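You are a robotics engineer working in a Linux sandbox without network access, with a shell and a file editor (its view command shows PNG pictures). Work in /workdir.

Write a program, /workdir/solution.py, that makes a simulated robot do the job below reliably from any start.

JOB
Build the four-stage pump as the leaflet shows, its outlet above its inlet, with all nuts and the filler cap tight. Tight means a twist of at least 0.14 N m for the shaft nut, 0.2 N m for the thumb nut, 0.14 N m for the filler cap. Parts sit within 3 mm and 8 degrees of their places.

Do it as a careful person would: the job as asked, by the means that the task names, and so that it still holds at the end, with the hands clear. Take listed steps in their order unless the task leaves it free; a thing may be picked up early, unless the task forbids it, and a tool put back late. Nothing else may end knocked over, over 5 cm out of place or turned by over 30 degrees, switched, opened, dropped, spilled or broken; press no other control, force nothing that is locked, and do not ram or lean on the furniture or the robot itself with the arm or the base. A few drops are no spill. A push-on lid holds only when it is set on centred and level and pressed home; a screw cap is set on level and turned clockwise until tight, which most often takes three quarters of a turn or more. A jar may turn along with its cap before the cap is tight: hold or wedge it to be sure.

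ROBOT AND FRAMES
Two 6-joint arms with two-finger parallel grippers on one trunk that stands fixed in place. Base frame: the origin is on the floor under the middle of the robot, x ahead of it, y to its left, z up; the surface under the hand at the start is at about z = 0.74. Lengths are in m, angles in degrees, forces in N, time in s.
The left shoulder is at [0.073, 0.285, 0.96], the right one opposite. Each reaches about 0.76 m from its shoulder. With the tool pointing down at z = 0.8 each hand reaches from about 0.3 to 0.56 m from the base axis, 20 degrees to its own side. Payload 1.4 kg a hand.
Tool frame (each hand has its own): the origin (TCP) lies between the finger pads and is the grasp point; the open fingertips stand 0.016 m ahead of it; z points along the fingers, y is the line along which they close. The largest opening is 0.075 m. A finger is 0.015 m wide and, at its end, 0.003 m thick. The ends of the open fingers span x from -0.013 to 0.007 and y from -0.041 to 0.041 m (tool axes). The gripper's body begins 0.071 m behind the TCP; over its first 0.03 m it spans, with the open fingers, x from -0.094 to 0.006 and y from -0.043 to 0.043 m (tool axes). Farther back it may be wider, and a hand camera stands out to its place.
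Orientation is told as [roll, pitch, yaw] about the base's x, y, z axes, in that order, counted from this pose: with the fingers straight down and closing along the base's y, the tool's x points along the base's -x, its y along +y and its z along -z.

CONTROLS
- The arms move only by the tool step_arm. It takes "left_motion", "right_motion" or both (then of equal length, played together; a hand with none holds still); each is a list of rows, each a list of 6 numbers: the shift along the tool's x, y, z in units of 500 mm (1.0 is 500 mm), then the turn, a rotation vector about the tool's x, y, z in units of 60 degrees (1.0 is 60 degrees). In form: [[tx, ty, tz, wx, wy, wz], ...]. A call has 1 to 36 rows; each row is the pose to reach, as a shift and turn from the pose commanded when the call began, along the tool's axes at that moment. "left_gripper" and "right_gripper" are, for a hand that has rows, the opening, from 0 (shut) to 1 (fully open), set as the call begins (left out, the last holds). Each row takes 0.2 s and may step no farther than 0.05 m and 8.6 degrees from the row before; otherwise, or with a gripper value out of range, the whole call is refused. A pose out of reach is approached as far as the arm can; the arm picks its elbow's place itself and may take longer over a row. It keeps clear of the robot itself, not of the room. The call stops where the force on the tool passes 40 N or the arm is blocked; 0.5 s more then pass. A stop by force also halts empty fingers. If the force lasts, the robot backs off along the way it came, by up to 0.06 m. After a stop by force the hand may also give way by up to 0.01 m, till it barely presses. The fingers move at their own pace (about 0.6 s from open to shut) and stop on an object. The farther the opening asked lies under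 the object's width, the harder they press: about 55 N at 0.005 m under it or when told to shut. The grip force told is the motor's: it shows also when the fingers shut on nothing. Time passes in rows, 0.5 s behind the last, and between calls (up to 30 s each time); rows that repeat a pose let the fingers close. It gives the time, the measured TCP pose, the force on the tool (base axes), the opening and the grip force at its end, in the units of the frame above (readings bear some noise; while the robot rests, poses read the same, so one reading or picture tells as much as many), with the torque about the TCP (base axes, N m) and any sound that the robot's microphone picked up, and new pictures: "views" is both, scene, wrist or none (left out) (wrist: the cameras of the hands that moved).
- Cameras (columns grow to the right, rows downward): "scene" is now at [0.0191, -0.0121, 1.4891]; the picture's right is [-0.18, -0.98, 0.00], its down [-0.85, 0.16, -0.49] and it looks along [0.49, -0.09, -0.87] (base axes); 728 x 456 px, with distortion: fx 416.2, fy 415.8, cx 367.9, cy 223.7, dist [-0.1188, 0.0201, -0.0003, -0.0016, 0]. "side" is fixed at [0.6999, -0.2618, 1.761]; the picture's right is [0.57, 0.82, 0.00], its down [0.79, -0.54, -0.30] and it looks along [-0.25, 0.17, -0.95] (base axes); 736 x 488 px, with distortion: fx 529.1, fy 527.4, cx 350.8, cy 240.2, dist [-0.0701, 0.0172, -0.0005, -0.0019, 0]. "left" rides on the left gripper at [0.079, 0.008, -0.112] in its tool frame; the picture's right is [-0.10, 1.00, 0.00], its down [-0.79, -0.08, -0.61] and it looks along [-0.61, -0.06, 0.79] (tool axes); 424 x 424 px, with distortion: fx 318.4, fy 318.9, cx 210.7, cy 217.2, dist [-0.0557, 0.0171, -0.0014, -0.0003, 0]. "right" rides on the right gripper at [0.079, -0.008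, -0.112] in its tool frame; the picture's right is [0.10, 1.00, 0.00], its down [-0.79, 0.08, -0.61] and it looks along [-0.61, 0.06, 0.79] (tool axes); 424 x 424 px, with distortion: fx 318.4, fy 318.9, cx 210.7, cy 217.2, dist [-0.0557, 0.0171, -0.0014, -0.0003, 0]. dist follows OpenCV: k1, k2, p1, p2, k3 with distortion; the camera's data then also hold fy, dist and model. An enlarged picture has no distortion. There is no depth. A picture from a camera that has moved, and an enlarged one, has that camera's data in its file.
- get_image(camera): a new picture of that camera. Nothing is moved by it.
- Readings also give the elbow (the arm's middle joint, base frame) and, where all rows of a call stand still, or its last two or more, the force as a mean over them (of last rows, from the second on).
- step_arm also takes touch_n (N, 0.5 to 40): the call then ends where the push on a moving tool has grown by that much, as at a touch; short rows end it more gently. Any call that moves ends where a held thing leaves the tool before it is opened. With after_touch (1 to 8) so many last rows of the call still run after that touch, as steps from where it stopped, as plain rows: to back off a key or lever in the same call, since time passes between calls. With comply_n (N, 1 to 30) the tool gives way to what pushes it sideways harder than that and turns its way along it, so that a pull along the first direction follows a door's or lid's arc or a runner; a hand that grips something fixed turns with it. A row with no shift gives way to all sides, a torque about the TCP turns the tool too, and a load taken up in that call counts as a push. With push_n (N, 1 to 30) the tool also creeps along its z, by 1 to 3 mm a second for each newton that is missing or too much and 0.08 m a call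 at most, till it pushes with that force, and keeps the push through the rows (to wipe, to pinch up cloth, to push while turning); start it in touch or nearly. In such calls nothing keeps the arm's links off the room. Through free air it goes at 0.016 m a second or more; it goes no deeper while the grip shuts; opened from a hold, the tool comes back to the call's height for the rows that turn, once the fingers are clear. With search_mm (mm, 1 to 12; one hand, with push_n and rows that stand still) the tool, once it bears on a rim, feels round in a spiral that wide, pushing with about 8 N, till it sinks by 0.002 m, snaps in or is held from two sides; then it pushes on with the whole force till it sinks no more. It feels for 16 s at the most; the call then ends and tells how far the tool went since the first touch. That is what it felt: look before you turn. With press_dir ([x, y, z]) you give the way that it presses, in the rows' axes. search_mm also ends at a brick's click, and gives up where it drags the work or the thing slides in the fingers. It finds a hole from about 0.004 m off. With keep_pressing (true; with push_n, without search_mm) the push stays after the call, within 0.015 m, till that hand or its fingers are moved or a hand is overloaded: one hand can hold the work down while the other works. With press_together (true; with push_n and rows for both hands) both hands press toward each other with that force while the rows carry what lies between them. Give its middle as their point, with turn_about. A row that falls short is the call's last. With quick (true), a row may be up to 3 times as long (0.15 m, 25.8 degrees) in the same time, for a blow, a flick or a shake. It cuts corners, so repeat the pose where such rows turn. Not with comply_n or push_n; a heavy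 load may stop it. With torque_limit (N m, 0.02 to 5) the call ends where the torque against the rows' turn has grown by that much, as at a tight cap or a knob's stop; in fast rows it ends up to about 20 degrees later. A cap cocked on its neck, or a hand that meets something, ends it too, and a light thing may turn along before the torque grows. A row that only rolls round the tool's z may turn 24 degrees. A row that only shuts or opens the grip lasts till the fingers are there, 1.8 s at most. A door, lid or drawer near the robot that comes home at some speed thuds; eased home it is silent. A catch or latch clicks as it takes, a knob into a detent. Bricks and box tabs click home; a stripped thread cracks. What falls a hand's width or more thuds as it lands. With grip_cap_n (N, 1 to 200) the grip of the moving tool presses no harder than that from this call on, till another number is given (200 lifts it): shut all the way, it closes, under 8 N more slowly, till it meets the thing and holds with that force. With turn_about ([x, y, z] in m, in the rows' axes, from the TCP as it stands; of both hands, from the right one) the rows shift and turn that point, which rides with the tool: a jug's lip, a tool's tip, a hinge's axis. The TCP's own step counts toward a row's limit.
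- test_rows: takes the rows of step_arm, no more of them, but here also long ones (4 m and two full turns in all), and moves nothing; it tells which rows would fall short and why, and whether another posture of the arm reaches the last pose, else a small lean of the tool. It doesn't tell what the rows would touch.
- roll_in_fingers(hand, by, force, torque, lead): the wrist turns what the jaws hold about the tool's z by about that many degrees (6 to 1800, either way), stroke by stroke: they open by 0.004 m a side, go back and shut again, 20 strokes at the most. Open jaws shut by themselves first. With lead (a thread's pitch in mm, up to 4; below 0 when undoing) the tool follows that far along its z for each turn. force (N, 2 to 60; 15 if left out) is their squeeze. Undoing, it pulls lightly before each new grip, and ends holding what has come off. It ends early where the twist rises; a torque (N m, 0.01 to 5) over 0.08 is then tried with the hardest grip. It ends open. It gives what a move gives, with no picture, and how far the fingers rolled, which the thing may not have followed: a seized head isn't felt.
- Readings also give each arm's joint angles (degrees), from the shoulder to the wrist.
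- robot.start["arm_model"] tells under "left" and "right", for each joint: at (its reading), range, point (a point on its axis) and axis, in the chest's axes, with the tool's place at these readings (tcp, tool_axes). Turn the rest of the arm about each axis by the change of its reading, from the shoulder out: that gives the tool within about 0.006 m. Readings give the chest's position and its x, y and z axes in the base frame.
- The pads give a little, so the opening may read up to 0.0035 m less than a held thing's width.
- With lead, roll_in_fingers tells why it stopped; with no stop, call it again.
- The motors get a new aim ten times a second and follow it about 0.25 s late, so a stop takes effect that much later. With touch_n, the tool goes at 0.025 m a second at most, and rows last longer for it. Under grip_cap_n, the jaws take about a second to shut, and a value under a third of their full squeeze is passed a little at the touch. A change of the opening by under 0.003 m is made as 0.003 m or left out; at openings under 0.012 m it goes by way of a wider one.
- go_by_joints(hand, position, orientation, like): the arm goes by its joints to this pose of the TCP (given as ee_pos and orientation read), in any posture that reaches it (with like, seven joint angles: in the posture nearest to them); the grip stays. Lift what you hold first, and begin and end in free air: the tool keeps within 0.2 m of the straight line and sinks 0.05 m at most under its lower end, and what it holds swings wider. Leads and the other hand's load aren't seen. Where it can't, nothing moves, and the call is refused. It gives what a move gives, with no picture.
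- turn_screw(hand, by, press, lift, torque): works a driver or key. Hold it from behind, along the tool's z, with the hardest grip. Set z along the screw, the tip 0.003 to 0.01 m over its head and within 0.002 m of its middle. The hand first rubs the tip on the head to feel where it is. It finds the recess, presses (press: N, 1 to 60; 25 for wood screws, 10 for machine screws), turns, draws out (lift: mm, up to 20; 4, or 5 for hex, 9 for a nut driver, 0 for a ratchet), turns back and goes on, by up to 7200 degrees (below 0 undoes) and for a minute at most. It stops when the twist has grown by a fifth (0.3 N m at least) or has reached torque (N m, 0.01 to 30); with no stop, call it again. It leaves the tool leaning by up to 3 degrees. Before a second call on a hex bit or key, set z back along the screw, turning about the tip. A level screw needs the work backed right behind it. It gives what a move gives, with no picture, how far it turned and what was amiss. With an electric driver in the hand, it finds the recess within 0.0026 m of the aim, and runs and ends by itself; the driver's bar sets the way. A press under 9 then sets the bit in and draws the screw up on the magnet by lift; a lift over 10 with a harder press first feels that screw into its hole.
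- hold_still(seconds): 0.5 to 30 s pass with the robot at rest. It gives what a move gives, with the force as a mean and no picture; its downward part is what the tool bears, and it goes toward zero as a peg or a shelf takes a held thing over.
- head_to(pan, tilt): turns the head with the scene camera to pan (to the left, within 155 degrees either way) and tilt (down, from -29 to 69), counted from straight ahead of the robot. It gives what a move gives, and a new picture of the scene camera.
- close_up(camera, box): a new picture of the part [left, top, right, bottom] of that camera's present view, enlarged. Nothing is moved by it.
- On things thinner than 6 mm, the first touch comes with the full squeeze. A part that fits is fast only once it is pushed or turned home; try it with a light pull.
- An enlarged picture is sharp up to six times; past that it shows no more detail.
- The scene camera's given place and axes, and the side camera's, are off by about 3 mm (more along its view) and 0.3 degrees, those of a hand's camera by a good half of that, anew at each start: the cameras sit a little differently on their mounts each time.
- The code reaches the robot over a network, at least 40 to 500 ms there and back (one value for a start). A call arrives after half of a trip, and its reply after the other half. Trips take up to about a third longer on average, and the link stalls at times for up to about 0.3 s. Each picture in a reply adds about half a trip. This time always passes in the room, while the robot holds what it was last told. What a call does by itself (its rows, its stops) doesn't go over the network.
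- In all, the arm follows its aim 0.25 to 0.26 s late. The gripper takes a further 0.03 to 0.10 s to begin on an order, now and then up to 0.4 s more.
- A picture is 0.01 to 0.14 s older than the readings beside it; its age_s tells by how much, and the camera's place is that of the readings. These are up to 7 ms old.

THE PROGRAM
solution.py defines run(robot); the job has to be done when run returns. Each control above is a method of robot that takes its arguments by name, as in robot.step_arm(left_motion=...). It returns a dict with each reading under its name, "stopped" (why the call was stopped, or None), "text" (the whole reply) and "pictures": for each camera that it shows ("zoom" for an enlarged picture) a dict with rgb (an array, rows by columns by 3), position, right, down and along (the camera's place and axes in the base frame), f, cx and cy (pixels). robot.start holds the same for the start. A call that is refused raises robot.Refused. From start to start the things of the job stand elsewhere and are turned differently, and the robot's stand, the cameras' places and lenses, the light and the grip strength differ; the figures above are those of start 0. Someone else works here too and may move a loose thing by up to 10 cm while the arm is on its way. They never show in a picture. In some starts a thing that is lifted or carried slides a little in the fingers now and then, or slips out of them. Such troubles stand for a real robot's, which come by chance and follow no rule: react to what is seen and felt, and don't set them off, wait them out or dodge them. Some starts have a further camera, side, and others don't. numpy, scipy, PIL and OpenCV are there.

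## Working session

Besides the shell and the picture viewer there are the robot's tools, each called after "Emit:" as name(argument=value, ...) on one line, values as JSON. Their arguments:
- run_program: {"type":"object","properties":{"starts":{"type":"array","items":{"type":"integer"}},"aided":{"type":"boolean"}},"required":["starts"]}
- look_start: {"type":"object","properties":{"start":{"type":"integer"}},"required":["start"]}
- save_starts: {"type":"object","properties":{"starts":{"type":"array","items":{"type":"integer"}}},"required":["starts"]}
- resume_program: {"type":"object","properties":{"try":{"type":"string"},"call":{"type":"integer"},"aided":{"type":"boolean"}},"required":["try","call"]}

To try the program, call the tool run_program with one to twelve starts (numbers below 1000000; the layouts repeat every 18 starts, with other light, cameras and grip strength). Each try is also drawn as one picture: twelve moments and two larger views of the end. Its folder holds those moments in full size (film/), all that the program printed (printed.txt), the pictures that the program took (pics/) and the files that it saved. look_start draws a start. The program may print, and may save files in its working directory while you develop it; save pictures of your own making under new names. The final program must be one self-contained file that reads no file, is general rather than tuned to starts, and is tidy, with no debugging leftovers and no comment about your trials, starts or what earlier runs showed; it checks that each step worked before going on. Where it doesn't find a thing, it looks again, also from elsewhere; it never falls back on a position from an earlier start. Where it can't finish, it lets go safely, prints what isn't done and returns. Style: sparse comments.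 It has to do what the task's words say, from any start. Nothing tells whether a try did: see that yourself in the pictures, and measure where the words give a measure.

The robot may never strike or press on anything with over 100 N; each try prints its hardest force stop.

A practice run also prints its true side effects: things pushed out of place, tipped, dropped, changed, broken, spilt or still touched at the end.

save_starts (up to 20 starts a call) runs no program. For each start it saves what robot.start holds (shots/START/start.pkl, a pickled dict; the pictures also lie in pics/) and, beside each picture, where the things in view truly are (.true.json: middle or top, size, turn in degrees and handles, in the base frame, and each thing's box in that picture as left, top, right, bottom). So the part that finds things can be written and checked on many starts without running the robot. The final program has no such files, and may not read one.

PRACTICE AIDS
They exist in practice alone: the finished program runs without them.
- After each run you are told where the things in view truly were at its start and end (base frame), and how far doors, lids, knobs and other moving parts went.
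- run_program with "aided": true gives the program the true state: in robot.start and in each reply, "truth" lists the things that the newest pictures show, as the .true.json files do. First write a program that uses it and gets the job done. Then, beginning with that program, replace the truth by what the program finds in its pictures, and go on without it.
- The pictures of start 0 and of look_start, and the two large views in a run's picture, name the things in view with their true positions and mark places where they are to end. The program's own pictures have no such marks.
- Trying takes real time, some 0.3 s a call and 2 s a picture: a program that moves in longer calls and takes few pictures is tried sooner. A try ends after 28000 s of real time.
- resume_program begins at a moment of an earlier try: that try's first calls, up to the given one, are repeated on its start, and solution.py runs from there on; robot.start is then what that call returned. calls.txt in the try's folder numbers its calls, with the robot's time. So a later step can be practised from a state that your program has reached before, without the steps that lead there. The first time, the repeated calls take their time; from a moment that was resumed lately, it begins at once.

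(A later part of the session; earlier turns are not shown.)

```bash
cd /workdir && cat src/h_job.py | sed -n 1,330p
```

```text
# ---------------------------------------------------------------- the job

PITCH = 0.00125
JOINT_FRICTION = 0.1
# Where to try a part on its post, ahead and aside. A push makes the soft hand slide ahead, so most fall short.
SPOTS = np.array([[-0.7, 0], [-2.5, 0], [-1, 1.7], [-1, -1.7], [1, 0],
                  [-4, 0], [-2.5, 2.7], [-2.5, -2.7], [1, 2.7], [1, -2.7]]) * MM
LOOSE_HEIGHT = (1, 1, 0.3)
CALIBRATION_VIEWS = [(0.32, 0, 25, 0), (0.26, -25, 40, 0), (0.26, 25, 20, 0), (0.26, 30, 45, 12), (0.28, -25, 15, -12),
                     (0.22, 0, 35, 0)]


class Stroke:
    """The hand's way round a nut, with the post's place as found from each of three headings."""

    def __init__(self, arm, place, lean, first, last, post):
        self.arm, self.place, self.size = arm, place, KINDS[place.name]
        self.lean, self.first, self.last = lean, first, last
        self.headings, self.posts = np.linspace(last, first, 3), np.tile(post, (3, 1))

    def pose(self, z, heading):
        post = [np.interp(heading, self.headings, axis) for axis in self.posts.T]
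        return grasp_pose(self.place.name, post + (z - self.place.seat) * UP, heading, self.lean)

    def swing(self, z, start, end, **options):
        path = [self.arm.angles(*self.pose(z, heading)) for heading in np.linspace(start, end, 16)[1:]]
        return self.arm.follow(path, **options)

    def clasp(self):
        self.arm.grip(self.size.squeeze)
        if not self.arm.holds(self.size):
            raise Trouble("the fingers missed the %s" % self.place.name)


class Job:
    def __init__(self, robot):
        self.robot = robot
        self.arms = [Arm(robot, hand) for hand in ("left", "right")]
        self.head = HeadCamera(robot)
        self.bench = self.planner = None
        self.done = 0
        self.left_at = None
        self.mishaps = (Trouble, robot.Refused, ValueError, cv2.error)

    # ------------------------------------------------------------ getting about

    def go(self, arm, goal, without=None, **options):
        """Moves to a posture by the shortest way that is clear, slowly where it is tight."""
        def with_lifts(q):
            p, R = arm.pose(q)
            back = unit((arm.link.base - p) * [1, 1, 0])
            along = -unit(R[:, 2] * [1, 1, 0] - R[:, 0] * [1, 1, 0])
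            shifts = [0.05 * UP, 0.05 * along + 0.01 * UP, 0.07 * (along + UP), 0.12 * UP,
                      0.12 * back + (1.02 - p[2]) * UP, (1.06 - p[2]) * UP]
            lifts = [arm.nearest(p + shift, R) for shift in shifts]
            return [q] + [lifted for lifted in lifts if arm.link.margin(lifted) > 0]

        load = arm.held and arm.held.balls()
        routes = [np.array([arm.q, a, b, goal]) for a in with_lifts(arm.q) for b in with_lifts(goal)]
        routes.sort(key=lambda route: travel(route).sum())
        best, spare = None, -np.inf
        for route in routes:
            way = spread(route, 0.5 - 0.5 * np.cos(np.linspace(0, np.pi, 40 + int(12 * travel(route).sum()))))
            p, R = arm.pose(way)
            gap = self.bench.clearance(arm, p, R, options.get("grip", arm.width), without, load)
            ends = [gap[k] - 0.002 + 0.15 * np.linalg.norm(p - p[k], axis=1) for k in (0, -1)]
            room = (gap - np.minimum(np.minimum(*ends), 0.025)).min()
            if room > spare:
                best, spare = (way, gap), room
            if spare >= 0:
                break
        log("go", arm.hand, "spare %.1f" % (spare * 1e3), best[1].min() * 1e3)
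        way, gap = best
        if not arm.follow(way[1:], haste=np.clip(ndimage.minimum_filter1d(gap, 5) / 0.035, 0.25, 1), **options):
            raise Trouble("the arm was stopped: %s" % (arm.stopped or "out of reach"))

    def nearest_arm(self, t):
        return min(self.arms, key=lambda arm: np.linalg.norm(arm.link.base - t))

    def park(self, arm):
        if np.abs(arm.q - arm.home).max() > 5 * DEG:
            self.go(arm, arm.home, speed=0.24)
        if arm.adrift or np.abs(arm.q - arm.aim).max() > 1.4 * DEG:
            arm.jump(arm.home)

    def view_from(self, arm, target, distance, turn=0.0, lean=25.0, roll=0.0):
        """Moves the hand's camera to where it sees the target past the fingers."""
        turns, leans, distances = [0, -12, 12, -25, 25], [0, 8, 16, 26], [0, 0.03, 0.06, 0.1, 0.15]
        extra = np.stack(np.meshgrid(turns, leans, distances), -1).reshape(-1, 3)
        R = leaning(bearing(target - arm.link.base) + turn + extra[:, 0], lean + extra[:, 1]) @ about(2, roll * DEG)
        p = target - R @ arm.mount[1] @ unit(np.array([0, -0.3, 1])) * (distance + extra[:, 2:]) - R @ arm.mount[0]
        cost = self.bench.strain(arm, p, R, arm.width, least=0.02) + np.abs(extra) @ [0.02, 0.04, 10]
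        if not np.isfinite(cost.min()):
            raise Trouble("there is no place to look from")
        q = arm.angles(p[cost.argmin()], R[cost.argmin()])
        self.go(arm, q)
        if arm.adrift:
            arm.jump(q)

    # ------------------------------------------------------------ looking

    def calibrate(self, arm):
        """Learns the arm's errors from views of the pump's base."""
        bench = self.bench
        for distance, turn, lean, roll in CALIBRATION_VIEWS:
            with suppress(*self.mishaps):
                self.view_from(arm, bench.at(0, 0.04), distance, turn, lean, roll)
                view = arm.look(box_points(bench.at(0, 0.09), [0.09, 0.1, 0.11]))
                fit = search_model(view, bench.edges(), bench.t, bench.R, arm.uncertainty(bench.t))
                log("calib", arm.hand, "%.2f" % fit.score, (fit.t - bench.t) * 1e3)
                if fit.score > 0.4:
                    arm.learn(view, fit, bench.t, bench.R)
        if len(arm.sightings) < 2:
            raise Trouble("the %s hand's camera does not find the pump" % arm.hand)
        arm.narrow_limits()
        found = arm.find_fingers()
        self.park(arm)
        if not found:
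            arm.find_fingers()
        log("fingers", found, arm.finger_shift * 1e3, arm.errors[:6] / DEG)

    def find(self, name, count=1):
        """The loose parts of a kind: from the head, then more closely, then from the hands."""
        bench = self.bench
        for arm in self.arms:
            self.park(arm)
        looks = [(self.head, None)]
        looks += [(self.head, np.array([x, y, TABLE])) for x in (0.4, 0.68) for y in (0, 0.33, -0.33)]
        looks += [(arm, bench.t + [x, y * arm.side, 0])
                  for x, y in ((0.13, 0.03), (0, 0.16), (-0.12, 0.03)) for arm in self.arms]
        for camera, spot in looks:
            with suppress(Trouble):
                if camera is not self.head:
                    self.view_from(camera, spot, 0.3)
                Survey(bench, camera, None if spot is None else box_points(spot, [0.18, 0.2, 0]))
            if camera is not self.head:
                self.park(camera)
            if len(bench.parts(name)) >= count:
                return bench.parts(name)
        raise Trouble("the %s is nowhere to be seen" % name)

    def sight(self, arm, part, cov=None):
        """Measures a loose part with the hand's camera; gives how sure that is."""
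        view, edges = arm.look(part.outline(0.014 if cov is None else 0.006)), part_edges(part.name)
        fit = Fit(part.t, part.R)
        if cov is not None:
            fit = fit_model(view, edges, part.t, part.R, widened(cov, 0.9, [0.4, 0.4, 1]))
        B = arm.uncertainty(part.t)
        B = widened(B @ B.T, 4 if cov is None else 2, [0.3, 0.3, 5])
        for yaw in np.arange(0, part.size.period % 360 or 1, 10):
            if fit.score < 0.6:
                fit = max(fit, search_model(view, edges, part.t, about(2, yaw * DEG) @ part.R, B, 0.6, 3), key=by_score)
        log("sight", part.name, "%.2f" % fit.score, (fit.t - part.t) * 1e3, rotvec(fit.R) / DEG)
        keep("sight", view, name=part.name, t=fit.t, Rt=fit.R, score=fit.score)
        if fit.score < 0.35:
            self.bench.loose.remove(part)
            raise Trouble("the %s is not where it was" % part.name)
        part.t, part.R = fit.t, upright(fit.R) @ fit.R
        return fit.cov

    def see_held(self, arm):
        """Measures how the part lies in the fingers; tells whether that is still as it was thought to."""
        held, edges = arm.held, part_edges(arm.held.name)
        p, R = arm.pose()
        fit = Fit(p, R)
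        for margin, shift, turn, tries in ((0.006, 1.0, 3, 6), (0.014, 3.0, 12, 24)):
            if fit.score < 0.38:
                view = arm.look(p + held.outline(margin) @ R.T)
                p, R = arm.pose()
                B = np.kron(np.eye(2), R) @ slack([shift, 0.5, shift], [1, turn, 1])
                fit = max(fit, search_model(view, edges, p + R @ held.t, R @ held.R, B, 0.45, tries), key=by_score)
        t, axes = (fit.t - p) @ R, R.T @ fit.R
        log("held", held.name, "%.2f" % fit.score, (t - held.t) * 1e3, rotvec(axes @ held.R.T) / DEG)
        keep("held", view, name=held.name, t=fit.t, Rt=fit.R, score=fit.score)
        if fit.score < 0.3:
            return False
        steady = np.linalg.norm(t - held.t) < 0.006 and axes[:, 2] @ held.R[:, 2] > np.cos(9 * DEG)
        held.t, held.R = t, axes
        return steady

    def see_pump(self, arm, height):
        """The pump's pose as this arm finds it from where it is."""
        bench = self.bench
        view = arm.look(box_points(bench.at(0, height), [0.03, 0.06, 0.07]))
        if arm.held:
            p, R = arm.pose()
            view.cover(p + arm.held.outline(0.001) @ R.T)
        B = arm.uncertainty(bench.t)
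        fit = search_model(view, bench.edges(), bench.t, bench.R, widened(B @ B.T, 0.7, 0.1), 0.45, 4)
        log("pump", "%.2f" % fit.score, (fit.t + fit.R[:, 2] * height - bench.at(0, height)) * 1e3, rotvec(fit.R @ bench.R.T) / DEG)
        keep("pump", view, t=fit.t, Rt=fit.R, score=fit.score, built=[(b.name, b.t, b.R) for b in bench.built], bench=(bench.t, bench.R))
        return fit if fit.score > 0.35 else Fit(bench.t, bench.R)

    def see_on_post(self, arm, place, heights):
        """The pump as found from here, and the height of a part's foot on its post, if it is near one of these."""
        size = KINDS[place.name]
        pump = self.see_pump(arm, min(max(heights) + 0.02, 0.17))
        yaws = [place.yaw] if place.yaw is not None else np.arange(0, size.period, 7) if place.torque else [0]
        guesses = [Part(place.name, pump.t + pump.R @ [0, place.y, z], pump.R @ about(2, yaw * DEG))
                   for z in heights for yaw in yaws]
        view = arm.look(np.vstack([part.outline(0.008) for part in guesses]))
        fit = Fit(pump.t, pump.R)
        for part in guesses:
            if fit.score < 0.6:
                B = slack([0.6, 0.6, 2], [1, 1, 3])
                fit = max(fit, fit_model(view, self.bench.edges_of(part, pump), part.t, part.R, B), key=by_score)
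        for part in guesses if fit.score < 0.42 and not place.torque else []:
            for cock in rotation(8 * DEG * toward(np.arange(0, 360, 60))) if fit.score < 0.6 else []:
                cocked = fit_model(view, self.bench.edges_of(part, pump), part.t, cock @ part.R, slack([1, 1, 2], 3), 1)
                fit = max(fit, cocked, key=by_score) if cocked.score > 0.52 else fit
        t = (fit.t - pump.t) @ pump.R
        log("on post", place.name, "%.2f" % fit.score, t * 1e3, rotvec(fit.R) / DEG)
        keep("post", view, name=place.name, t=fit.t, Rt=fit.R, score=fit.score)
        return pump, (t[2] if fit.score > 0.42 else None)

    # ------------------------------------------------------------ handling

    def hover(self, plan):
        arm, part = plan.arm, plan.part
        p, R = grasp_pose(part.name, part.t, plan.pick, plan.lean)
        self.go(arm, arm.nearest(p + (part.size.height + 0.035) * UP, R), grip=0.075)
        return self.sight(arm, part)

    def pick(self, plan, cov):
        arm, part, size = plan.arm, plan.part, plan.part.size
        p, R = grasp_pose(part.name, part.t, plan.pick, plan.lean)
        arm.grip(size.opening)
        self.go(arm, arm.nearest(p + (size.height - size.tips + 0.008) * UP, R), speed=0.08)
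        self.sight(arm, part, cov)
        p, R = grasp_pose(part.name, part.t, plan.pick, plan.lean)
        arm.settle(*arm.pose(arm.nearest(p + (size.height - size.tips + 0.004) * UP, R)), within=0.0015)
        arm.straight(p, R, speed=0.04)
        if arm.settle(p, R) > 0.005:
            raise Trouble("the fingers do not get round the %s" % part.name)
        arm.grip(size.squeeze)
        log("gripped", part.name, "width %.1f" % (arm.width * 1e3), (arm.pose()[0] - p) * 1e3)
        if not arm.holds(size):
            raise Trouble("the fingers missed the %s" % part.name)
        p, R = arm.pose()
        arm.held = Part(part.name, (part.t - p) @ R * [1, 0, 1], R.T @ part.R)
        self.bench.loose.remove(part)
        arm.follow(arm.nearest(p + 0.025 * UP, R), speed=0.06)

    def let_go(self, arm, width):
        arm.held = None
        arm.grip(width)

    def set_down(self, arm, spot, heading, tilt=0.0):
        self.go(arm, arm.angles(*arm.held.carried(spot + 0.015 * UP, heading, tilt=tilt)))
        self.see_held(arm)
        for z in (0.005, 0.001, -0.003, -0.006):
            p, R = arm.held.carried(spot + z * UP, heading, tilt=tilt)
            arm.straight(p, R, speed=0.03)
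            if arm.pose()[0][2] > p[2] + 0.002:
                break
        p, R = arm.pose()
        part = Part(arm.held.name, p + R @ arm.held.t, upright(R @ arm.held.R) @ R @ arm.held.R)
        log("set down", part.name, (part.t - spot) * 1e3, tilt)
        part.t[2] = self.bench.level
        arm.straight(p + 0.0005 * UP, R, speed=0.03)
        log("eased", (arm.pose()[0] - p) * 1e3)
        self.let_go(arm, part.size.opening)
        self.bench.loose.append(part)
        arm.follow(arm.nearest(p + (part.size.height + 0.01) * UP, R), speed=0.06)

    def put_aside(self, arm):
        """Sets the held part on a free spot, tipped forward if the hand would meet the table otherwise."""
        options = [(spot, bearing(spot - arm.link.base) + turn)
                   for spot in self.planner.free_spots(arm.held) for turn in (0, -20, 20, -40, 40)]
        for tilt in (0, -6, -12, -20) if options else ():
            poses = [arm.held.carried(*option, tilt=tilt) for option in options]
            cost = self.bench.strain(arm, *map(np.array, zip(*poses)), arm.held.size.opening)
            if np.isfinite(cost.min()):
                return self.set_down(arm, *options[cost.argmin()], tilt)
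        raise Trouble("there is no room to set the %s down" % arm.held.name)

    def pull_nearer(self, part):
        """Hooks the shut fingertips into the bore of a part that is too far to grip, and draws it in."""
        arm = self.nearest_arm(part.t)
        heading = bearing(part.t - arm.link.base)

        def hook(lean):
            return grasp_pose(part.name, part.t + (part.size.height - 0.003 - part.size.tips) * UP, heading, lean)

        leans = np.arange(30, 64.0)
        cost = self.bench.strain(arm, *hook(leans), 0.0, part)
        if not np.isfinite(cost.min()):
            raise Trouble("the %s is out of reach" % part.name)
        p, R = hook(leans[cost.argmin()])
        self.go(arm, arm.nearest(p + 0.025 * UP, R), grip=0.075)
        self.sight(arm, part, self.sight(arm, part))
        p, R = hook(leans[cost.argmin()])
        ways = -np.linspace(0.01, 0.05, 5)[:, None, None] * toward(heading + np.array([0, -25, 25, -50, 50]))
        room = gaps(part.t + ways, part.size.radius, self.bench.blocks(part) + self.bench.tray).min(0)
        way = ways[-1, room.clip(max=0.015).argmax()]
        arm.grip(0.0)
        arm.straight(p + 0.01 * UP, R, speed=0.04)
        arm.settle(p + 0.008 * UP, R, within=0.001)
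        arm.straight(p - 0.001 * UP, R, speed=0.02)
        log("hooked", leans[cost.argmin()], (arm.pose()[0] - p) * 1e3)
        arm.straight(p + way - 0.001 * UP, R, speed=0.03)
        log("pulled", (arm.pose()[0] - p - way) * 1e3)
        arm.straight(p + way + 0.03 * UP, R, speed=0.06)
        self.bench.loose.remove(part)
        self.bench.loose.append(Part(part.name, part.t + way, part.R))

    def fetch(self, place):
        """Takes a part in a grip that suits its place, setting it down on the way if need be."""
        for _ in range(4):
            self.planner.last = plan = self.planner.best(place, self.find(place.name))
            if not np.isfinite(plan.cost):
                self.pull_nearer(plan.part)
                continue
            cov = self.hover(plan)
            self.planner.last = plan = self.planner.refined(plan, place)
            log("plan", place.name, plan.arm.hand, {k: np.round(v, 3).tolist() for k, v in vars(plan).items() if k not in ("arm", "part", "cell", "turn") and v is not None})
            if np.isfinite(plan.cost):
                self.pick(plan, cov)
                if plan.spot is None:
                    return plan
                self.set_down(plan.arm, plan.spot, plan.place)
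        raise Trouble("there is no good grip on the %s" % place.name)

    # ------------------------------------------------------------ putting parts on

    def tilt_for(self, arm, place, heading):
        """How far to tip a diffuser back, so that the fingers' roots pass the rods."""
        tilts = np.arange(5.0) if place.name == "diffuser" else np.zeros(1)
```

```bash
cd /workdir && cat src/h_job.py | sed -n 330,650p
```

```text
        tilts = np.arange(5.0) if place.name == "diffuser" else np.zeros(1)
        poses = [arm.held.carried(self.bench.at(place.y, place.rest + 0.003), heading, tilt=tilt) for tilt in tilts]
        gap = self.bench.clearance(arm, *map(np.array, zip(*poses)), arm.width + 0.002)
        return tilts[gap.clip(max=0.003).argmax()]

    def line_up(self, arm, place, heading):
        """Brings the held part right over its post; gives the tool's pose for each height, turn and spot."""
        pump, tilt = Fit(self.bench.t, self.bench.R), 0.0

        def pose_at(z, turn=0.0, spot=SPOTS[0]):
            yaw = None if place.yaw is None else bearing(pump.R[:, 0]) + place.yaw + turn
            t = pump.t + pump.R @ [0, place.y, z] + spot @ toward([heading, heading + 90])
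            return arm.held.carried(t, heading + turn, yaw, tilt)

        self.go(arm, arm.angles(*pose_at(place.entry + HOVER)))
        for _ in range(3):
            if not self.see_held(arm):
                raise Trouble("the %s has slid in the fingers" % place.name)
            pump = self.see_pump(arm, place.entry - 0.02)
            tilt = self.tilt_for(arm, place, heading)
            log("tilt", tilt)
            goal = pose_at(place.entry + 0.005)
            if np.linalg.norm((arm.pose()[0] - goal[0]) * LOOSE_HEIGHT) < 0.0011:
                break
            arm.straight(*goal, speed=0.03)
            arm.settle(*goal, weights=LOOSE_HEIGHT)
        return pose_at

    def wiggle(self, arm, pose_at, z, radius, twist):
        """Rubs round in a circle while bearing lightly down."""
        arm.straight(*pose_at(z), speed=0.02, press=1.3)
        path = []
        for angle in np.arange(30, 721, 30):
            size = min(1, angle / 120, (720 - angle) / 120)
            p, R = pose_at(z, twist * size * np.sin(angle * DEG / 2))
            path.append(arm.angles(p + radius * size * toward(angle), R))
        arm.follow(path, speed=0.01, spin=12, press=1.3)

    def lower(self, arm, place, pose_at, goal):
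        """Lowers the held part along its post, easing it past what it catches on; gives the height and spot reached."""
        def height():
            return goal + arm.pose()[0][2] - pose_at(goal)[0][2]

        marks = np.r_[place.entry - np.array([0.003, 0.01, 0.018, 0.026, 0.045]), place.seat + np.array([0.02, 0.01])]
        last = goal - (0.002 if goal < place.rest + 0.001 else 0)
        spot = SPOTS[0]
        for z in sorted(marks[(marks > goal + 0.003) & (marks < place.entry)], reverse=True) + [last]:
            arm.straight(*pose_at(z, spot=spot), speed=0.03)
            log("lower %.1f" % (z * 1e3), (arm.pose()[0] - pose_at(z)[0]) * 1e3)
            for k in range(len(SPOTS) + 2):
                stuck = height()
                if stuck < max(z, goal) + 0.0025:
                    break
                if k in (1, 6):
                    spot = SPOTS[0]
                    self.wiggle(arm, pose_at, stuck, 0.0017 + 0.0003 * k, (3 + k) * (place.name == "impeller"))
                elif k:
                    spot = SPOTS[k - 1 - (k > 6)]
                    arm.straight(*pose_at(stuck + 0.004, spot=spot), speed=0.03)
                    arm.settle(*pose_at(stuck + 0.004, spot=spot), tries=2, weights=LOOSE_HEIGHT)
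                arm.straight(*pose_at(min(z, max(z - 0.003, stuck - 0.006)), spot=spot), speed=0.03)
                log("wiggled" if k in (1, 6) else "hopped" if k else "pushed", (arm.pose()[0] - pose_at(z)[0]) * 1e3)
            if height() > max(z, goal) + 0.0025:
                break
        return height(), spot

    def put_on(self, place):
        self.left_at = None
        plan = self.fetch(place)
        arm = plan.arm
        for _ in range(3):
            pose_at = self.line_up(arm, place, plan.place)
            z, spot = self.lower(arm, place, pose_at, plan.lowest)
            if z < max(place.entry - (0.025 if place.name == "diffuser" else 0.004), plan.lowest + 0.0025):
                break
            arm.straight(*pose_at(place.entry + HOVER), speed=0.04)
        else:
            raise Trouble("the %s does not go onto its post" % place.name)
        if place.torque:
            free = self.planner.turning_room(arm, place, plan.lean)[:plan.cell[1]][::-1]
            turn = min(90, 5 * np.argmin(np.r_[free, False]))
            log("first turn", turn, "z %.1f" % (z * 1e3))
            first_turn = [arm.angles(*pose_at(z - 0.0015, -a, spot)) for a in np.linspace(0, turn, 10)[1:]]
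            arm.follow(first_turn, spin=30, torque_limit=place.torque)
        self.left_at = z
        self.let_go(arm, KINDS[place.name].release)
        return arm

    def inspect(self, arm, place):
        """Height of a part on its post, seen from the front; None if it is not there."""
        heights = np.arange(place.seat, place.entry, 0.005)
        for turn, distance in ((0, 0.2), (25 * arm.side, 0.22)):
            self.view_from(arm, self.bench.at(place.y, place.seat + 0.02), distance, turn, 30)
            for guesses in (heights[:3], heights[3:]):
                z = self.see_on_post(arm, place, guesses)[1] if len(guesses) else None
                if z is not None:
                    return z
        return None

    def press_home(self, arm, place, z, radius):
        """Bears on a hanging part on both sides of its post and rubs it down."""
        size, bench = KINDS[place.name], self.bench
        faces = {"diffuser": (0.03, size.height), "impeller": (0.022, 0.009), "head": (0.036, HEAD.top * MM)}
        width, top = faces.get(place.name, (0.013, size.height))
        headings, leans = self.planner.headings, np.arange(20, 66, 2.5)[:, None]

        def bearing_on(pump, z, heading, lean):
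            R = leaning(heading, lean)
            return pump.t + pump.R @ [0, place.y, z + top] - R @ CORNER, R

        cost = sum(bench.strain(arm, *bearing_on(bench, height, headings, leans), width, least=-0.002)
                   for height in (z, place.seat))
        i, k = np.unravel_index((cost + (HEADINGS / 30) ** 2 + leans / 40).argmin(), cost.shape)
        if not np.isfinite(cost[i, k]):
            raise Trouble("the %s hangs out of reach" % place.name)
        self.go(arm, arm.angles(*bearing_on(bench, z + 0.012, headings[k], leans[i, 0])), grip=width + 0.012)
        pump = self.see_pump(arm, z + 0.04)

        def pose_at(z, turn=0.0):
            return bearing_on(pump, z, headings[k] + turn, leans[i, 0])

        arm.settle(*pose_at(z + 0.004), within=0.001)
        arm.grip(width)
        self.wiggle(arm, pose_at, z, radius, 10 * (place.name == "impeller"))
        arm.straight(*pose_at(max(place.seat - 0.002, z - 0.008)), speed=0.02)
        arm.straight(*pose_at(z + 0.01), speed=0.05, grip=width + 0.012)

    # ------------------------------------------------------------ screwing

    def straddle(self, at_hand, place, z, span=150.0):
        """Brings the open fingers round a nut at the start of a stroke, finding its post on the way there."""
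        arm, lean, first, last = self.planner.strokes(place, at_hand, span)
        log("strokes", arm.hand, lean, first, last)
        stroke = Stroke(arm, place, lean, first, last, self.bench.at(place.y, place.seat))
        for other in self.arms:
            if other is not arm:
                self.park(other)
        for k, heading in enumerate(stroke.headings):
            if k:
                stroke.swing(z + 0.02, stroke.headings[k - 1], heading)
            else:
                self.go(arm, arm.nearest(*stroke.pose(z + 0.02, heading)), grip=stroke.size.opening)
            if np.linalg.norm(arm.pose()[0] - stroke.pose(z + 0.02, heading)[0]) > 0.012:
                raise Trouble("the hand does not get over the %s" % place.name)
            pump = self.see_pump(arm, min(z, 0.17))
            stroke.posts[k] = pump.t + pump.R @ [0, place.y, place.seat]
        arm.straight(*stroke.pose(z, first), speed=0.04)
        return stroke

    def turn_down(self, at_hand, place, z, until=None):
        """Turns a nut down till it stops the hand, or by counting its turns to a height; gives the arm."""
        stroke = self.straddle(at_hand, place, z)
        arm, first, last = stroke.arm, stroke.first, stroke.last
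        stops, turned, unseen, sightings = 0, 0.0, np.inf, []
        while turned < 720 + 1.5 * 360 * (place.rest - place.seat) / PITCH:
            if unseen > 500:
                pump, seen = self.see_on_post(arm, place, [z])
                stroke.posts[2], unseen = (stroke.posts[2] + pump.t + pump.R @ [0, place.y, place.seat]) / 2, 0.0
                if seen and until is None:
                    sinking = all(seen < height - 0.001 for when, height in sightings if turned - when > 1000)
                    if not sinking:
                        log("STALLED", seen)
                        break
                    sightings.append((turned, seen))
                    z = max(seen, z - 0.001)
            end = last if until is None else max(last, first - (z - until) / PITCH * 360)
            if end > first - 15:
                break
            stroke.clasp()
            spin = 40 if z > place.seat + 0.0012 else 25
            free = stroke.swing(z - 0.002, first, end, spin=spin, torque_limit=place.torque)
            heading = bearing(-arm.pose()[1][:, 0])
            log("stroke z %.1f" % (z * 1e3), "to %.0f" % heading, free, (arm.pose()[0] - stroke.pose(z, heading)[0]) * 1e3, arm.twist)
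            turned, unseen = turned + first - heading, unseen + first - heading
            z = max(z - (first - heading) / 360 * PITCH, place.seat)
            arm.grip(stroke.size.opening)
            stops = 0 if free else stops + 1
            if stops > 1 and first - heading < 30 or stops > 4 or end > last:
                break
            stroke.swing(z, heading, first, spin=42)
        return arm

    def tighten(self, at_hand, place):
        """Twists a seated nut in short steps till it has taken its torque in two strokes running; gives the arm."""
        stroke = self.straddle(at_hand, place, place.seat, span=48.0)
        arm, taken = stroke.arm, 0
        for _ in range(14):
            stroke.clasp()
            twists = []
            for heading in np.linspace(stroke.first, stroke.last, 9)[1:]:
                arm.follow(arm.angles(*stroke.pose(place.seat - 0.001, heading)), spin=20)
                twists.append(arm.twist)
            log("wring", place.name, np.array(twists), (arm.pose()[0] - stroke.pose(place.seat, heading)[0]) * 1e3)
            arm.grip(stroke.size.opening)
            taken = taken + 1 if max(twists) > place.tight + JOINT_FRICTION else 0
            if taken == 2:
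                return arm
            stroke.swing(place.seat, stroke.last, stroke.first, spin=42)
        raise Trouble("the %s does not get tight" % place.name)

    def screw_down(self, arm, place, z):
        """The head would tip under one tight thumb nut, so the first only comes near its seat till the second is on."""
        for _ in range(3):
            until = place.seat + 0.002 * (z > place.seat + 0.003) if place is THUMB_NUTS[0] else None
            arm = self.turn_down(arm, place, z, until)
            z = self.inspect(arm, place)
            if z is None or z < place.seat + 0.0013:
                break
        if z is None or z > place.seat + 0.0013:
            raise Trouble("the %s is not screwed home" % place.name)
        if place not in THUMB_NUTS:
            self.tighten(arm, place)
        elif place is THUMB_NUTS[1]:
            for nut in THUMB_NUTS + THUMB_NUTS[:1]:
                arm = self.tighten(arm, nut)

    # ------------------------------------------------------------ the whole job

    def prepare(self):
        for arm in self.arms:
            arm.jump(arm.home)
        self.bench = find_pump(self.head)
        self.planner = Planner(self.bench, self.arms)
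        Survey(self.bench, self.head)
        for arm in self.arms:
            self.calibrate(arm)

    def recover(self):
        for arm in self.arms:
            if arm.held:
                self.put_aside(arm)
            arm.grip(min(arm.width + 0.012, 0.075))
            self.park(arm)

    def seat(self, arm, place):
        """Sees to it that the part is all the way down its post; gives its height."""
        for radius in (0.002, 0.003, 0.004, 0.005, 0.003):
            z = self.inspect(arm, place)
            if z is None:
                raise Trouble("the %s is not on its post" % place.name)
            if z < place.rest + (0.0025 if place.torque else 0.0013):
                return z
            self.press_home(arm, place, z, radius)
        raise Trouble("the %s does not go all the way down" % place.name)

    def is_on_post(self, arm, place):
        """Whether a part has got onto this place's post: it is seen there, or was let go there and is missing."""
        unfitted = [later.name for later in STEPS[self.done:]].count(place.name)
        Survey(self.bench, self.head)
        if len(self.bench.parts(place.name)) >= unfitted:
            return False
        if self.inspect(arm, place) is not None:
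            return True
        if self.left_at is None:
            return False
        try:
            self.find(place.name, unfitted)
            return False
        except Trouble:
            self.press_home(arm, place, self.left_at, 0.004)
            return True

    def install(self, place):
        arm = self.nearest_arm(self.bench.t)
        self.planner.start_afresh()
        for attempt in range(8):
            try:
                if attempt:
                    self.recover()
                if not (attempt and self.is_on_post(arm, place)):
                    arm = self.put_on(place)
                z = self.seat(arm, place)
                if place.torque:
                    self.screw_down(arm, place, z)
                self.bench.built.append(Part(place.name, self.bench.at(place.y, place.seat), self.bench.R))
                return
            except self.mishaps as trouble:
                log("TROUBLE", trouble)
                checkpoint("t%d.%d" % (self.done, attempt), self)
                print("Setback with the %s: %s." % (place.name, trouble))
                reason = trouble
                self.planner.shun_last()
        raise Trouble(reason)

    def build(self):
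        for place in STEPS[self.done:]:
            checkpoint(self.done, self)
            self.install(place)
            self.done += 1

    def withdraw(self):
        """Sets down what is held and takes both hands clear."""
        for _ in range(3):
            with suppress(*self.mishaps):
                return self.recover()
        print("The hands could not be taken clear.")

    def stands_true(self):
        """Whether the pump still stands in its fixture as it did."""
        bench = self.bench
        view = self.head.look(box_points(bench.at(0, 0.09), [0.07, 0.09, 0.11]))
        fit = search_model(view, bench.edges(), bench.t, bench.R, slack(1, 1))
        shift = fit.t + 0.18 * fit.R[:, 2] - bench.at(0, 0.18)
        log("stands", "%.2f" % fit.score, shift * 1e3)
        return fit.score > 0.3 and np.linalg.norm(shift) < 0.005


def run(robot):
    job = Job(robot)
    try:
        job.prepare()
        job.build()
    except Exception as trouble:
        print("Stopped: %s. Not done: %s." % (trouble, ", ".join(place.name for place in STEPS[job.done:])))
    if job.bench:
        job.withdraw()
        if not job.stands_true():
            print("The pump does not stand true in its fixture.")
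```

```bash
cd /workdir && cat src/e_bench.py src/f_plan.py
```

```text
# ---------------------------------------------------------------- what stands where

def kind(radius, height, waist, tips, hue, period=360.0, weight=0.0):
    """A part's size, the radius where it is gripped, the fingertips' height there, its colour and its symmetry."""
    return SimpleNamespace(radius=radius * MM, height=height * MM, waist=waist * MM, tips=tips * MM, period=period,
                           opening=(2 * waist + 11) * MM, release=(2 * waist + (6 if waist > 20 else 11)) * MM,
                           squeeze=(2 * waist - 8) * MM, hue=hue, weight=weight)


KINDS = {
    "seal": kind(12, 11, 12, 2, (-0.04, 0.13)),
    "impeller": kind(23.5, 12, 23.5, 1.5, (0, 0), 60),
    "sleeve": kind(9.5, 12, 9.5, 2.5, (0.13, -0.38)),
    "diffuser": kind(29, 28, 29, 17, (-0.07, 0.17), weight=0.45),
    "shaft nut": kind(9.7, 14, 9.7, 4, (-0.06, 0.15), 360 / 14),
    "head": kind(29, 40, 12.3, 26.5, (-1.2, 0), weight=2.1),
    "collar": kind(9, 8, 9, 1.5, (0.93, 0.08)),
    "thumb nut": kind(13, 14, 13, 4, (0.14, -0.54), 360 / 16, 0.3),
    "cap": kind(14.6, 14, 14.6, 3, (-0.06, 0.16), 360 / 18, 0.3),
}
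CORNER = np.array([0.004, 0.0, 0.0155])
OWN_BODY = [[0, 0, 0.158, 0.405, 0, 0.01, 0.885], [0.06, 0.3, 0, 0, 0, 0.06, 1.1], [0.06, -0.3, 0, 0, 0, 0.06, 1.1]]


class Part:
    def __init__(self, name, t, R=EYE):
        self.name, self.t, self.R = name, np.array(t, float), R

    @property
    def size(self):
        return KINDS[self.name]

    @property
    def yaw(self):
        return bearing(self.R[:, 0])

    def carried(self, t, heading, yaw=None, tilt=0.0):
        """For a part given in the tool's frame: the tool's pose that has it at t, tipped back about its middle."""
        R = leaning(heading, np.arctan2(-self.R[0, 2], -self.R[2, 2]) / DEG)
        R = upright(R @ self.R) @ R
        if yaw is not None:
            R = about(2, wrap(yaw - bearing((R @ self.R)[:, 0]), self.size.period) * DEG) @ R
        R = rotation(tilt * DEG * toward(heading - 90)) @ R
        return t + self.size.height / 2 * (UP - R @ self.R[:, 2]) - R @ self.t, R

    def outline(self, margin=0.0):
        """Points round the part, for framing a picture."""
        r = self.size.radius
        flat = [r * toward(a) for a in range(0, 360, 45)]
        if self.name == "head":
            flat += [np.array(v) * MM for v in ([-47, 0, 0], [0, 63, 0], [0, -63, 0])]
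        flat = np.array(flat) + margin * unit(np.array(flat))
        return self.t + np.vstack([flat - margin / 2 * UP, flat + (self.size.height + margin / 2) * UP]) @ self.R.T

    def blocks(self):
        """Upright rounded boxes: x, y, half length, half width, yaw, rounding, top."""
        x, y, z = self.t
        if self.name != "head":
            return [[x, y, 0, 0, 0, self.size.radius, z + self.size.height]]
        port = self.t - 0.03 * self.R[:, 0]
        top = z + HEAD.top * MM
        return [[x, y, 0, 0, 0, 0.029, top], [x, y, 0, 0.05, self.yaw, 0.012, top], [x, y, 0, 0, 0, 0.0123, z + 0.04],
                [port[0], port[1], 0.016, 0.011, self.yaw, 0, top]]

    def balls(self):
        """Balls that fill the part."""
        r = min(self.size.radius, self.size.height / 2)
        spots = (self.size.radius - r) * toward(np.arange(0, 360, 45)) + r * UP
        if self.name == "head":
            r, port_and_ears = 0.013, [[-0.035, 0, 0], [0, 0.05, 0.006], [0, -0.05, 0.006]]
            spots = np.vstack([0.016 * toward(np.arange(0, 360, 45)), port_and_ears]) + r * UP
        return np.c_[self.t + spots @ self.R.T, np.full(len(spots), r)]

    def solids(self):
        """Cylinders and boxes that hide what lies behind, in the part's own frame."""
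        if self.name == "head":
            return head_solids()
        tiers = {"impeller": [(22, 9), (9.1, 12)], "diffuser": [(29, 23.6), (23.4, 28)]}.get(self.name)
        tiers = np.array(tiers) * MM if tiers else [(self.size.radius * 0.96, self.size.height)]
        return np.array([[0, 0, r, 0, top] for r, top in tiers]), np.zeros((0, 2, 3))


def grasp_pose(name, t, heading, lean):
    """The tool's pose with its fingertips beside a part that stands at t."""
    R = leaning(heading, lean)
    short = (3.1 - 0.06 * np.asarray(lean, float)[..., None]) * MM
    return t + KINDS[name].tips * UP - short * toward(heading) - R @ CORNER, R


def gaps(points, radii, blocks):
    """Least distance from each ball to the blocks."""
    x, y, long, wide, yaw, rounding, top = np.asarray(blocks, np.float32).T
    points = points.astype(np.float32)
    dx, dy, above = points[..., :1] - x, points[..., 1:2] - y, points[..., 2:] - top
    c, s = np.cos(yaw * np.float32(DEG)), np.sin(yaw * np.float32(DEG))
    along, across = np.abs(dx * c + dy * s) - long, np.abs(dy * c - dx * s) - wide
    beside = np.hypot(along.clip(min=0), across.clip(min=0)) - rounding
    outside = np.hypot(beside.clip(min=0), above.clip(min=0))
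    return (outside + np.maximum(beside, above).clip(max=0)).min(-1) - radii


class Bench:
    """The pump, the loose parts and the tray."""

    def __init__(self, t, R):
        self.t, self.R = t, R
        self.level = t[2]
        self.loose, self.built, self.tray, self.walls = [], [], [], []
        self.tabletop = None

    def at(self, y, z):
        return self.t + self.R @ [0, y, z]

    @property
    def yaw(self):
        return bearing(self.R[:, 0])

    def parts(self, name):
        return [part for part in self.loose if part.name == name]

    def solids(self):
        """What the built parts hide, in the pump's frame."""
        cylinders, boxes = [np.zeros((0, 5))], [np.zeros((0, 2, 3))]
        for part in self.built:
            t = (part.t - self.t) @ self.R
            own = part.solids()
            cylinders.append(own[0] + [t[0], t[1], 0, t[2], t[2]])
            boxes.append(own[1] + t)
        return np.vstack(cylinders), np.vstack(boxes)

    def edges(self):
        """Edge model of the pump as far as it is built."""
        solids = self.solids()
        large = [((part.t - self.t) @ self.R, part_edges(part.name))
                 for part in self.built if part.name in ("diffuser", "head")]

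        def edges(eye):
            parts = [model(eye - t) + np.r_[t, np.zeros(8)] for t, model in large[-2:]]
            return unhidden(np.vstack([base_edges(eye)] + parts), eye, *solids)
        return edges

    def edges_of(self, part, pump):
        """Edge model of a part on the pump, without what the pump hides."""
        t, R = (part.t - pump.t) @ pump.R, pump.R.T @ part.R
        cylinders, boxes = (np.vstack(pair) for pair in zip(base_solids(), self.solids()))

        def edges(eye):
            E = part_edges(part.name)(eye)
            return unhidden(np.c_[t + E[:, :3] @ R.T, E], t + R @ eye, cylinders, boxes, 0.001)[:, 3:]
        return edges

    def outlines(self):
        """Corner points of convex pieces that make up the pump."""
        d = PUMP
        pieces = [box_points([0, 0, 9], [d.fixture_x, d.fixture_y, 9]), box_points([0, 0, 35], [28, 30, 22]),
                  box_points([0, 0, d.shaft_top / 2], [5, 5, d.shaft_top / 2])]
        pieces += [box_points([0, s * d.rod_y, d.rod_top / 2], [4, 4, d.rod_top / 2]) for s in (-1, 1)]
        return [self.t + piece * MM @ self.R.T for piece in pieces] + [part.outline() for part in self.built]

    def blocks(self, without=None):
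        d, yaw = PUMP, self.yaw
        pump = [[0, 0, d.fixture_x, d.fixture_y, 0, 22], [0, 0, 0, 0, d.body_r, d.ring_top], [-30, 0, 20, 13, 0, 48],
                [0, 0, 0, 0, d.hex_r, d.shaft_top]] + [[0, s * d.rod_y, 0, 0, 4, d.rod_top] for s in (-1, 1)]
        blocks = [[*(self.t + self.R @ [x, y, 0])[:2], long, wide, yaw, r, self.level + top]
                  for x, y, long, wide, r, top in np.array(pump) * MM]
        return blocks + [b for part in self.loose + self.built if part is not without for b in part.blocks()]

    def clearance(self, arm, p, R, width, without=None, load=None):
        """Least gap round the hand and the forearm; the fingers may come close to the table and the tray."""
        balls = hand_balls(round(width / MM))
        if load is not None:
            balls = np.vstack([balls, load])
        points = p[..., None, :] + balls[:, :3] @ np.swapaxes(R, -1, -2)
        low, high = points.reshape(-1, 3).min(0) - 0.07, points.reshape(-1, 3).max(0) + 0.07
        blocks = self.blocks(without)
        near = [b for b in blocks if b[6] > low[2] and ((low[:2] - 0.08 < b[:2]) & (b[:2] < high[:2] + 0.08)).all()]
        forearm = np.nan_to_num(arm.forearm(p, R), nan=2.0)
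        floor = self.tray + [[0, 0, 9, 9, 0, 0, self.level]]
        return np.min([gaps(points[..., FINGER_BALLS:, :], balls[FINGER_BALLS:, 3], floor).min(-1),
                       gaps(points, balls[:, 3], near + self.walls + OWN_BODY).min(-1),
                       gaps(forearm, 0.048, [b for b in blocks if b[6] > self.level + 0.1]).min(-1)], axis=0)

    def strain(self, arm, p, R, width, without=None, load=None, least=0.003):
        """Cost of poses from their nearness to joint limits and to things; infinite where they can't be had."""
        q = arm.angles(p, R)
        margin = arm.link.margin(q)
        cost = np.full(margin.shape, np.inf)
        ok = margin > 1.0
        if ok.any():
            gap = self.clearance(arm, np.broadcast_to(p, ok.shape + (3,))[ok], R[ok], width, without, load)
            stretch = np.exp(-(q[ok, 2] / DEG + 45) / 18)
            nearness = 3 * np.exp(-margin[ok] / 3) + 6 * np.exp(-np.abs(gap) / 0.005)
            cost[ok] = np.where(gap > least, nearness + stretch, np.inf)
        return cost


# ---------------------------------------------------------------- the steps and how to reach them

def step(name, seat, post=PUMP.shaft_top, y=0.0, yaw=None, thread=0.0, tight=0.0):
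    """A part's place: its foot's height when seated, when it meets its post, and when it meets the thread."""
    return SimpleNamespace(name=name, seat=seat * MM, entry=post * MM, rest=(seat + thread) * MM, y=y * MM, yaw=yaw,
                           tight=tight, torque=1.75 * tight)


def leaflet_steps():
    steps = [step("seal", 47.3)]
    for rise in (0, 24, 48):
        steps += [step("impeller", 58 + rise, yaw=30), step("sleeve", 70 + rise), step("diffuser", 53 + rise)]
    steps += [step("impeller", 130, yaw=30), step("shaft nut", 142, thread=8, tight=0.14), step("diffuser", 125, 157),
              step("head", 149, PUMP.rod_top - HEAD.ear_low, yaw=0)]
    steps += [step("collar", 173, PUMP.rod_top, s * PUMP.rod_y) for s in (1, -1)]
    steps += [step("thumb nut", 181, PUMP.rod_top, s * PUMP.rod_y, thread=7.7, tight=0.2) for s in (1, -1)]
    return steps + [step("cap", 181.3, 189, thread=4, tight=0.14)]


STEPS = leaflet_steps()
THUMB_NUTS = [place for place in STEPS if place.name == "thumb nut"]
LEANS = np.r_[0:20:5, 20:58:2.5][:, None]
HEADINGS = np.arange(-130, 131, 5.0)
HOVER = 0.01


def longest_run(flags):
    """First and last index of the longest run of true flags."""
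    edges = np.flatnonzero(np.diff(np.r_[0, flags, 0])).reshape(-1, 2)
    first, end = edges[np.argmax(edges[:, 1] - edges[:, 0])] if len(edges) else (0, 1)
    return first, end - 1


def by_cost(plan):
    return plan.cost


class Planner:
    """Weighs arms, leans and headings; costs are tables of lean by heading."""

    def __init__(self, bench, arms):
        self.bench, self.arms = bench, arms
        self.headings = bench.yaw + HEADINGS
        self.start_afresh()

    def start_afresh(self):
        self.last, self.failed, self.setbacks = None, [], 0

    def shun_last(self):
        """Makes grips like the last one dearer and strokes shorter, so that the next try differs."""
        self.failed, self.last = self.failed + [self.last] * bool(self.last), None
        self.setbacks += 1

    def grip_costs(self, arm, part, spot=None):
        """Cost of having the fingers round a part where it stands, or at another spot."""
        t = part.t if spot is None else spot
        askew = self.headings - bearing(t - arm.link.base)
        near = np.abs(askew) < (80 if part.name == "head" else 65)
        p, R = grasp_pose(part.name, t, self.headings[near], LEANS)
        cost = np.full((len(LEANS), len(askew)), np.inf)
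        cost[:, near] = self.bench.strain(arm, p, R, part.size.opening, part)
        cost[:, near] += 4 * (arm.margin(p + (part.size.height + 0.005) * UP, R) < 0.5)
        return cost + (askew / 50) ** 2

    def place_costs(self, arm, place):
        """Cost of bringing a part onto its post, and the height down to which the hand can take it."""
        size, bench = KINDS[place.name], self.bench
        lowest = np.full((len(LEANS), len(HEADINGS)), np.inf)
        going = np.ones(lowest.shape, bool) & (np.abs(self.headings - bearing(bench.t - arm.link.base)) < 70)
        strains = []
        for z in np.linspace(place.entry + HOVER, place.rest, 3 + int((place.entry - place.rest) / 0.012)):
            strain = np.full(lowest.shape, np.inf)
            p, R = grasp_pose(place.name, bench.at(place.y, z), self.headings, LEANS)
            strain[going] = bench.strain(arm, p[going], R[going], size.release, least=0.001)
            needed = z > place.entry - 0.035
            going &= strain < (np.inf if needed else 3.2)
            lowest[going] = z
            if needed:
                strains.append(strain)
        fall = (lowest - place.rest) * (250 if place.name == "diffuser" else 50)
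        return 2 * np.mean(strains, axis=0) + fall + (HEADINGS / 45) ** 2, lowest

    def pairing(self, arm, part, first, second, turn):
        """The best lean, and headings at both ends that turn the part by as much as asked."""
        cost = first[:, :, None] + second[:, None, :] + np.maximum(LEANS - 20, 3 * (20 - LEANS))[..., None] / 40
        for plan in self.failed:
            if plan.arm is arm:
                apart = ((LEANS[..., None] - plan.lean) / 10) ** 2 + ((self.headings[:, None] - plan.pick) / 20) ** 2
                cost = cost + 2 * np.exp(-apart)
        turns = HEADINGS - HEADINGS[:, None]
        excess = np.zeros(turns.shape) if turn is None else wrap(turns - turn, part.size.period)
        cost[:, np.abs(excess) > 2.501] = np.inf
        i, j, k = np.unravel_index(cost.argmin(), cost.shape)
        return SimpleNamespace(cost=cost[i, j, k], arm=arm, part=part, lean=LEANS[i, 0], turn=turn, cell=(i, k),
                               pick=self.headings[j] + excess[j, k], place=self.headings[k], spot=None)

    def turn_for(self, part, place):
        return None if place.yaw is None else self.bench.yaw + place.yaw - part.yaw

    def direct(self, place, parts, arms):
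        """The best way of one of these parts straight to its place."""
        plans = []
        for arm in arms:
            costs, lowest = self.place_costs(arm, place)
            for part in parts:
                plans.append(self.pairing(arm, part, self.grip_costs(arm, part), costs, self.turn_for(part, place)))
                plans[-1].lowest = lowest[plans[-1].cell]
        return min(plans, key=by_cost)

    def free_spots(self, part):
        """Roomy places near the robot, well inside the table's edge."""
        bench = self.bench
        x, y = np.meshgrid(np.arange(0.36, 0.59, 0.02), np.arange(-0.33, 0.34, 0.03))
        spots = np.c_[x.ravel(), y.ravel(), np.full(x.size, bench.level)]
        room = gaps(spots, np.ptp(part.outline(), axis=0)[:2].max() / 2, bench.blocks(part) + bench.tray + bench.walls)
        room *= bench.tabletop[tuple(((spots[:, :2] - [0.04, 0] - Chart.ORIGIN) / CELL).astype(int).T)]
        chosen = []
        for k in np.argsort(-room.clip(max=0.06) + 0.05 * np.linalg.norm(spots - bench.t + [0.05, 0, 0], axis=1)):
            if room[k] > 0.02 and all(np.linalg.norm(spots[k] - other) > 0.055 for other in chosen):
                chosen.append(spots[k])
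        return chosen[:14]

    def staged(self, place, part):
        """The best first leg of a way that sets the part down and takes it anew."""
        picks = {arm: self.grip_costs(arm, part) for arm in self.arms}
        places = {arm: self.place_costs(arm, place)[0] for arm in self.arms}
        whole = self.turn_for(part, place) if part.name == "head" else None
        best, least = None, np.inf
        for spot in self.free_spots(part):
            there = {arm: self.grip_costs(arm, part, spot) for arm in self.arms}
            for turn in [None] if whole is None else np.arange(-120, 121, 30.0):
                rest = None if whole is None else whole - turn
                first = min((self.pairing(arm, part, picks[arm], there[arm], turn) for arm in self.arms), key=by_cost)
                second = min((self.pairing(arm, part, there[arm], places[arm], rest) for arm in self.arms), key=by_cost)
                if first.cost + second.cost < least:
                    best, least, first.spot = first, first.cost + second.cost, spot
        return best, least

    def best(self, place, parts):
        plan = self.direct(place, parts, self.arms)
        least = plan.cost - 1.5
        for part in parts if plan.cost > 7 else []:
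            leg, total = self.staged(place, part)
            if total < least:
                plan, least = leg, total
        return plan

    def refined(self, plan, place):
        """The plan made anew for the part as the hand's camera has found it."""
        arm, part = plan.arm, plan.part
        if plan.spot is None:
            return self.direct(place, [part], [arm])
        leg = self.pairing(arm, part, self.grip_costs(arm, part), self.grip_costs(arm, part, plan.spot), plan.turn)
        leg.spot = plan.spot
        return leg

    def turning_room(self, arm, place, leans):
        """Which headings leave room for the hand all the way down a thread."""
        free = True
        for z, margin in ((place.rest + 0.02, 0.5), (place.rest + 0.003, 3), (place.seat, 3)):
            p, R = grasp_pose(place.name, self.bench.at(place.y, z), self.headings, leans)
            gap = self.bench.clearance(arm, p + 0.003 * UP, R, KINDS[place.name].opening)
            free = free & (arm.margin(p, R) > margin) & (gap > 0.005)
        return free

    def strokes(self, place, at_hand, span):
        """The arm and lean with the most room for turning a nut, and the headings of a stroke of at most this span."""
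        options = []
        for arm in self.arms:
            for lean, free in zip(LEANS[:, 0], self.turning_room(arm, place, LEANS)):
                first, last = self.headings[list(longest_run(free))]
                middle = np.clip(self.bench.yaw, first + 75, last - 75) if last - first > 150 else (first + last) / 2
                half = min(last - first, 150) / 2 * max(0.85 ** self.setbacks, 0.6)
                merit = 2 * half * (1 if arm is at_hand else 0.75) - abs(lean - 20)
                options.append((merit, arm, lean, middle + min(half, span / 2), middle - min(half, span / 2)))
        return max(options, key=lambda option: option[0])[1:]
```

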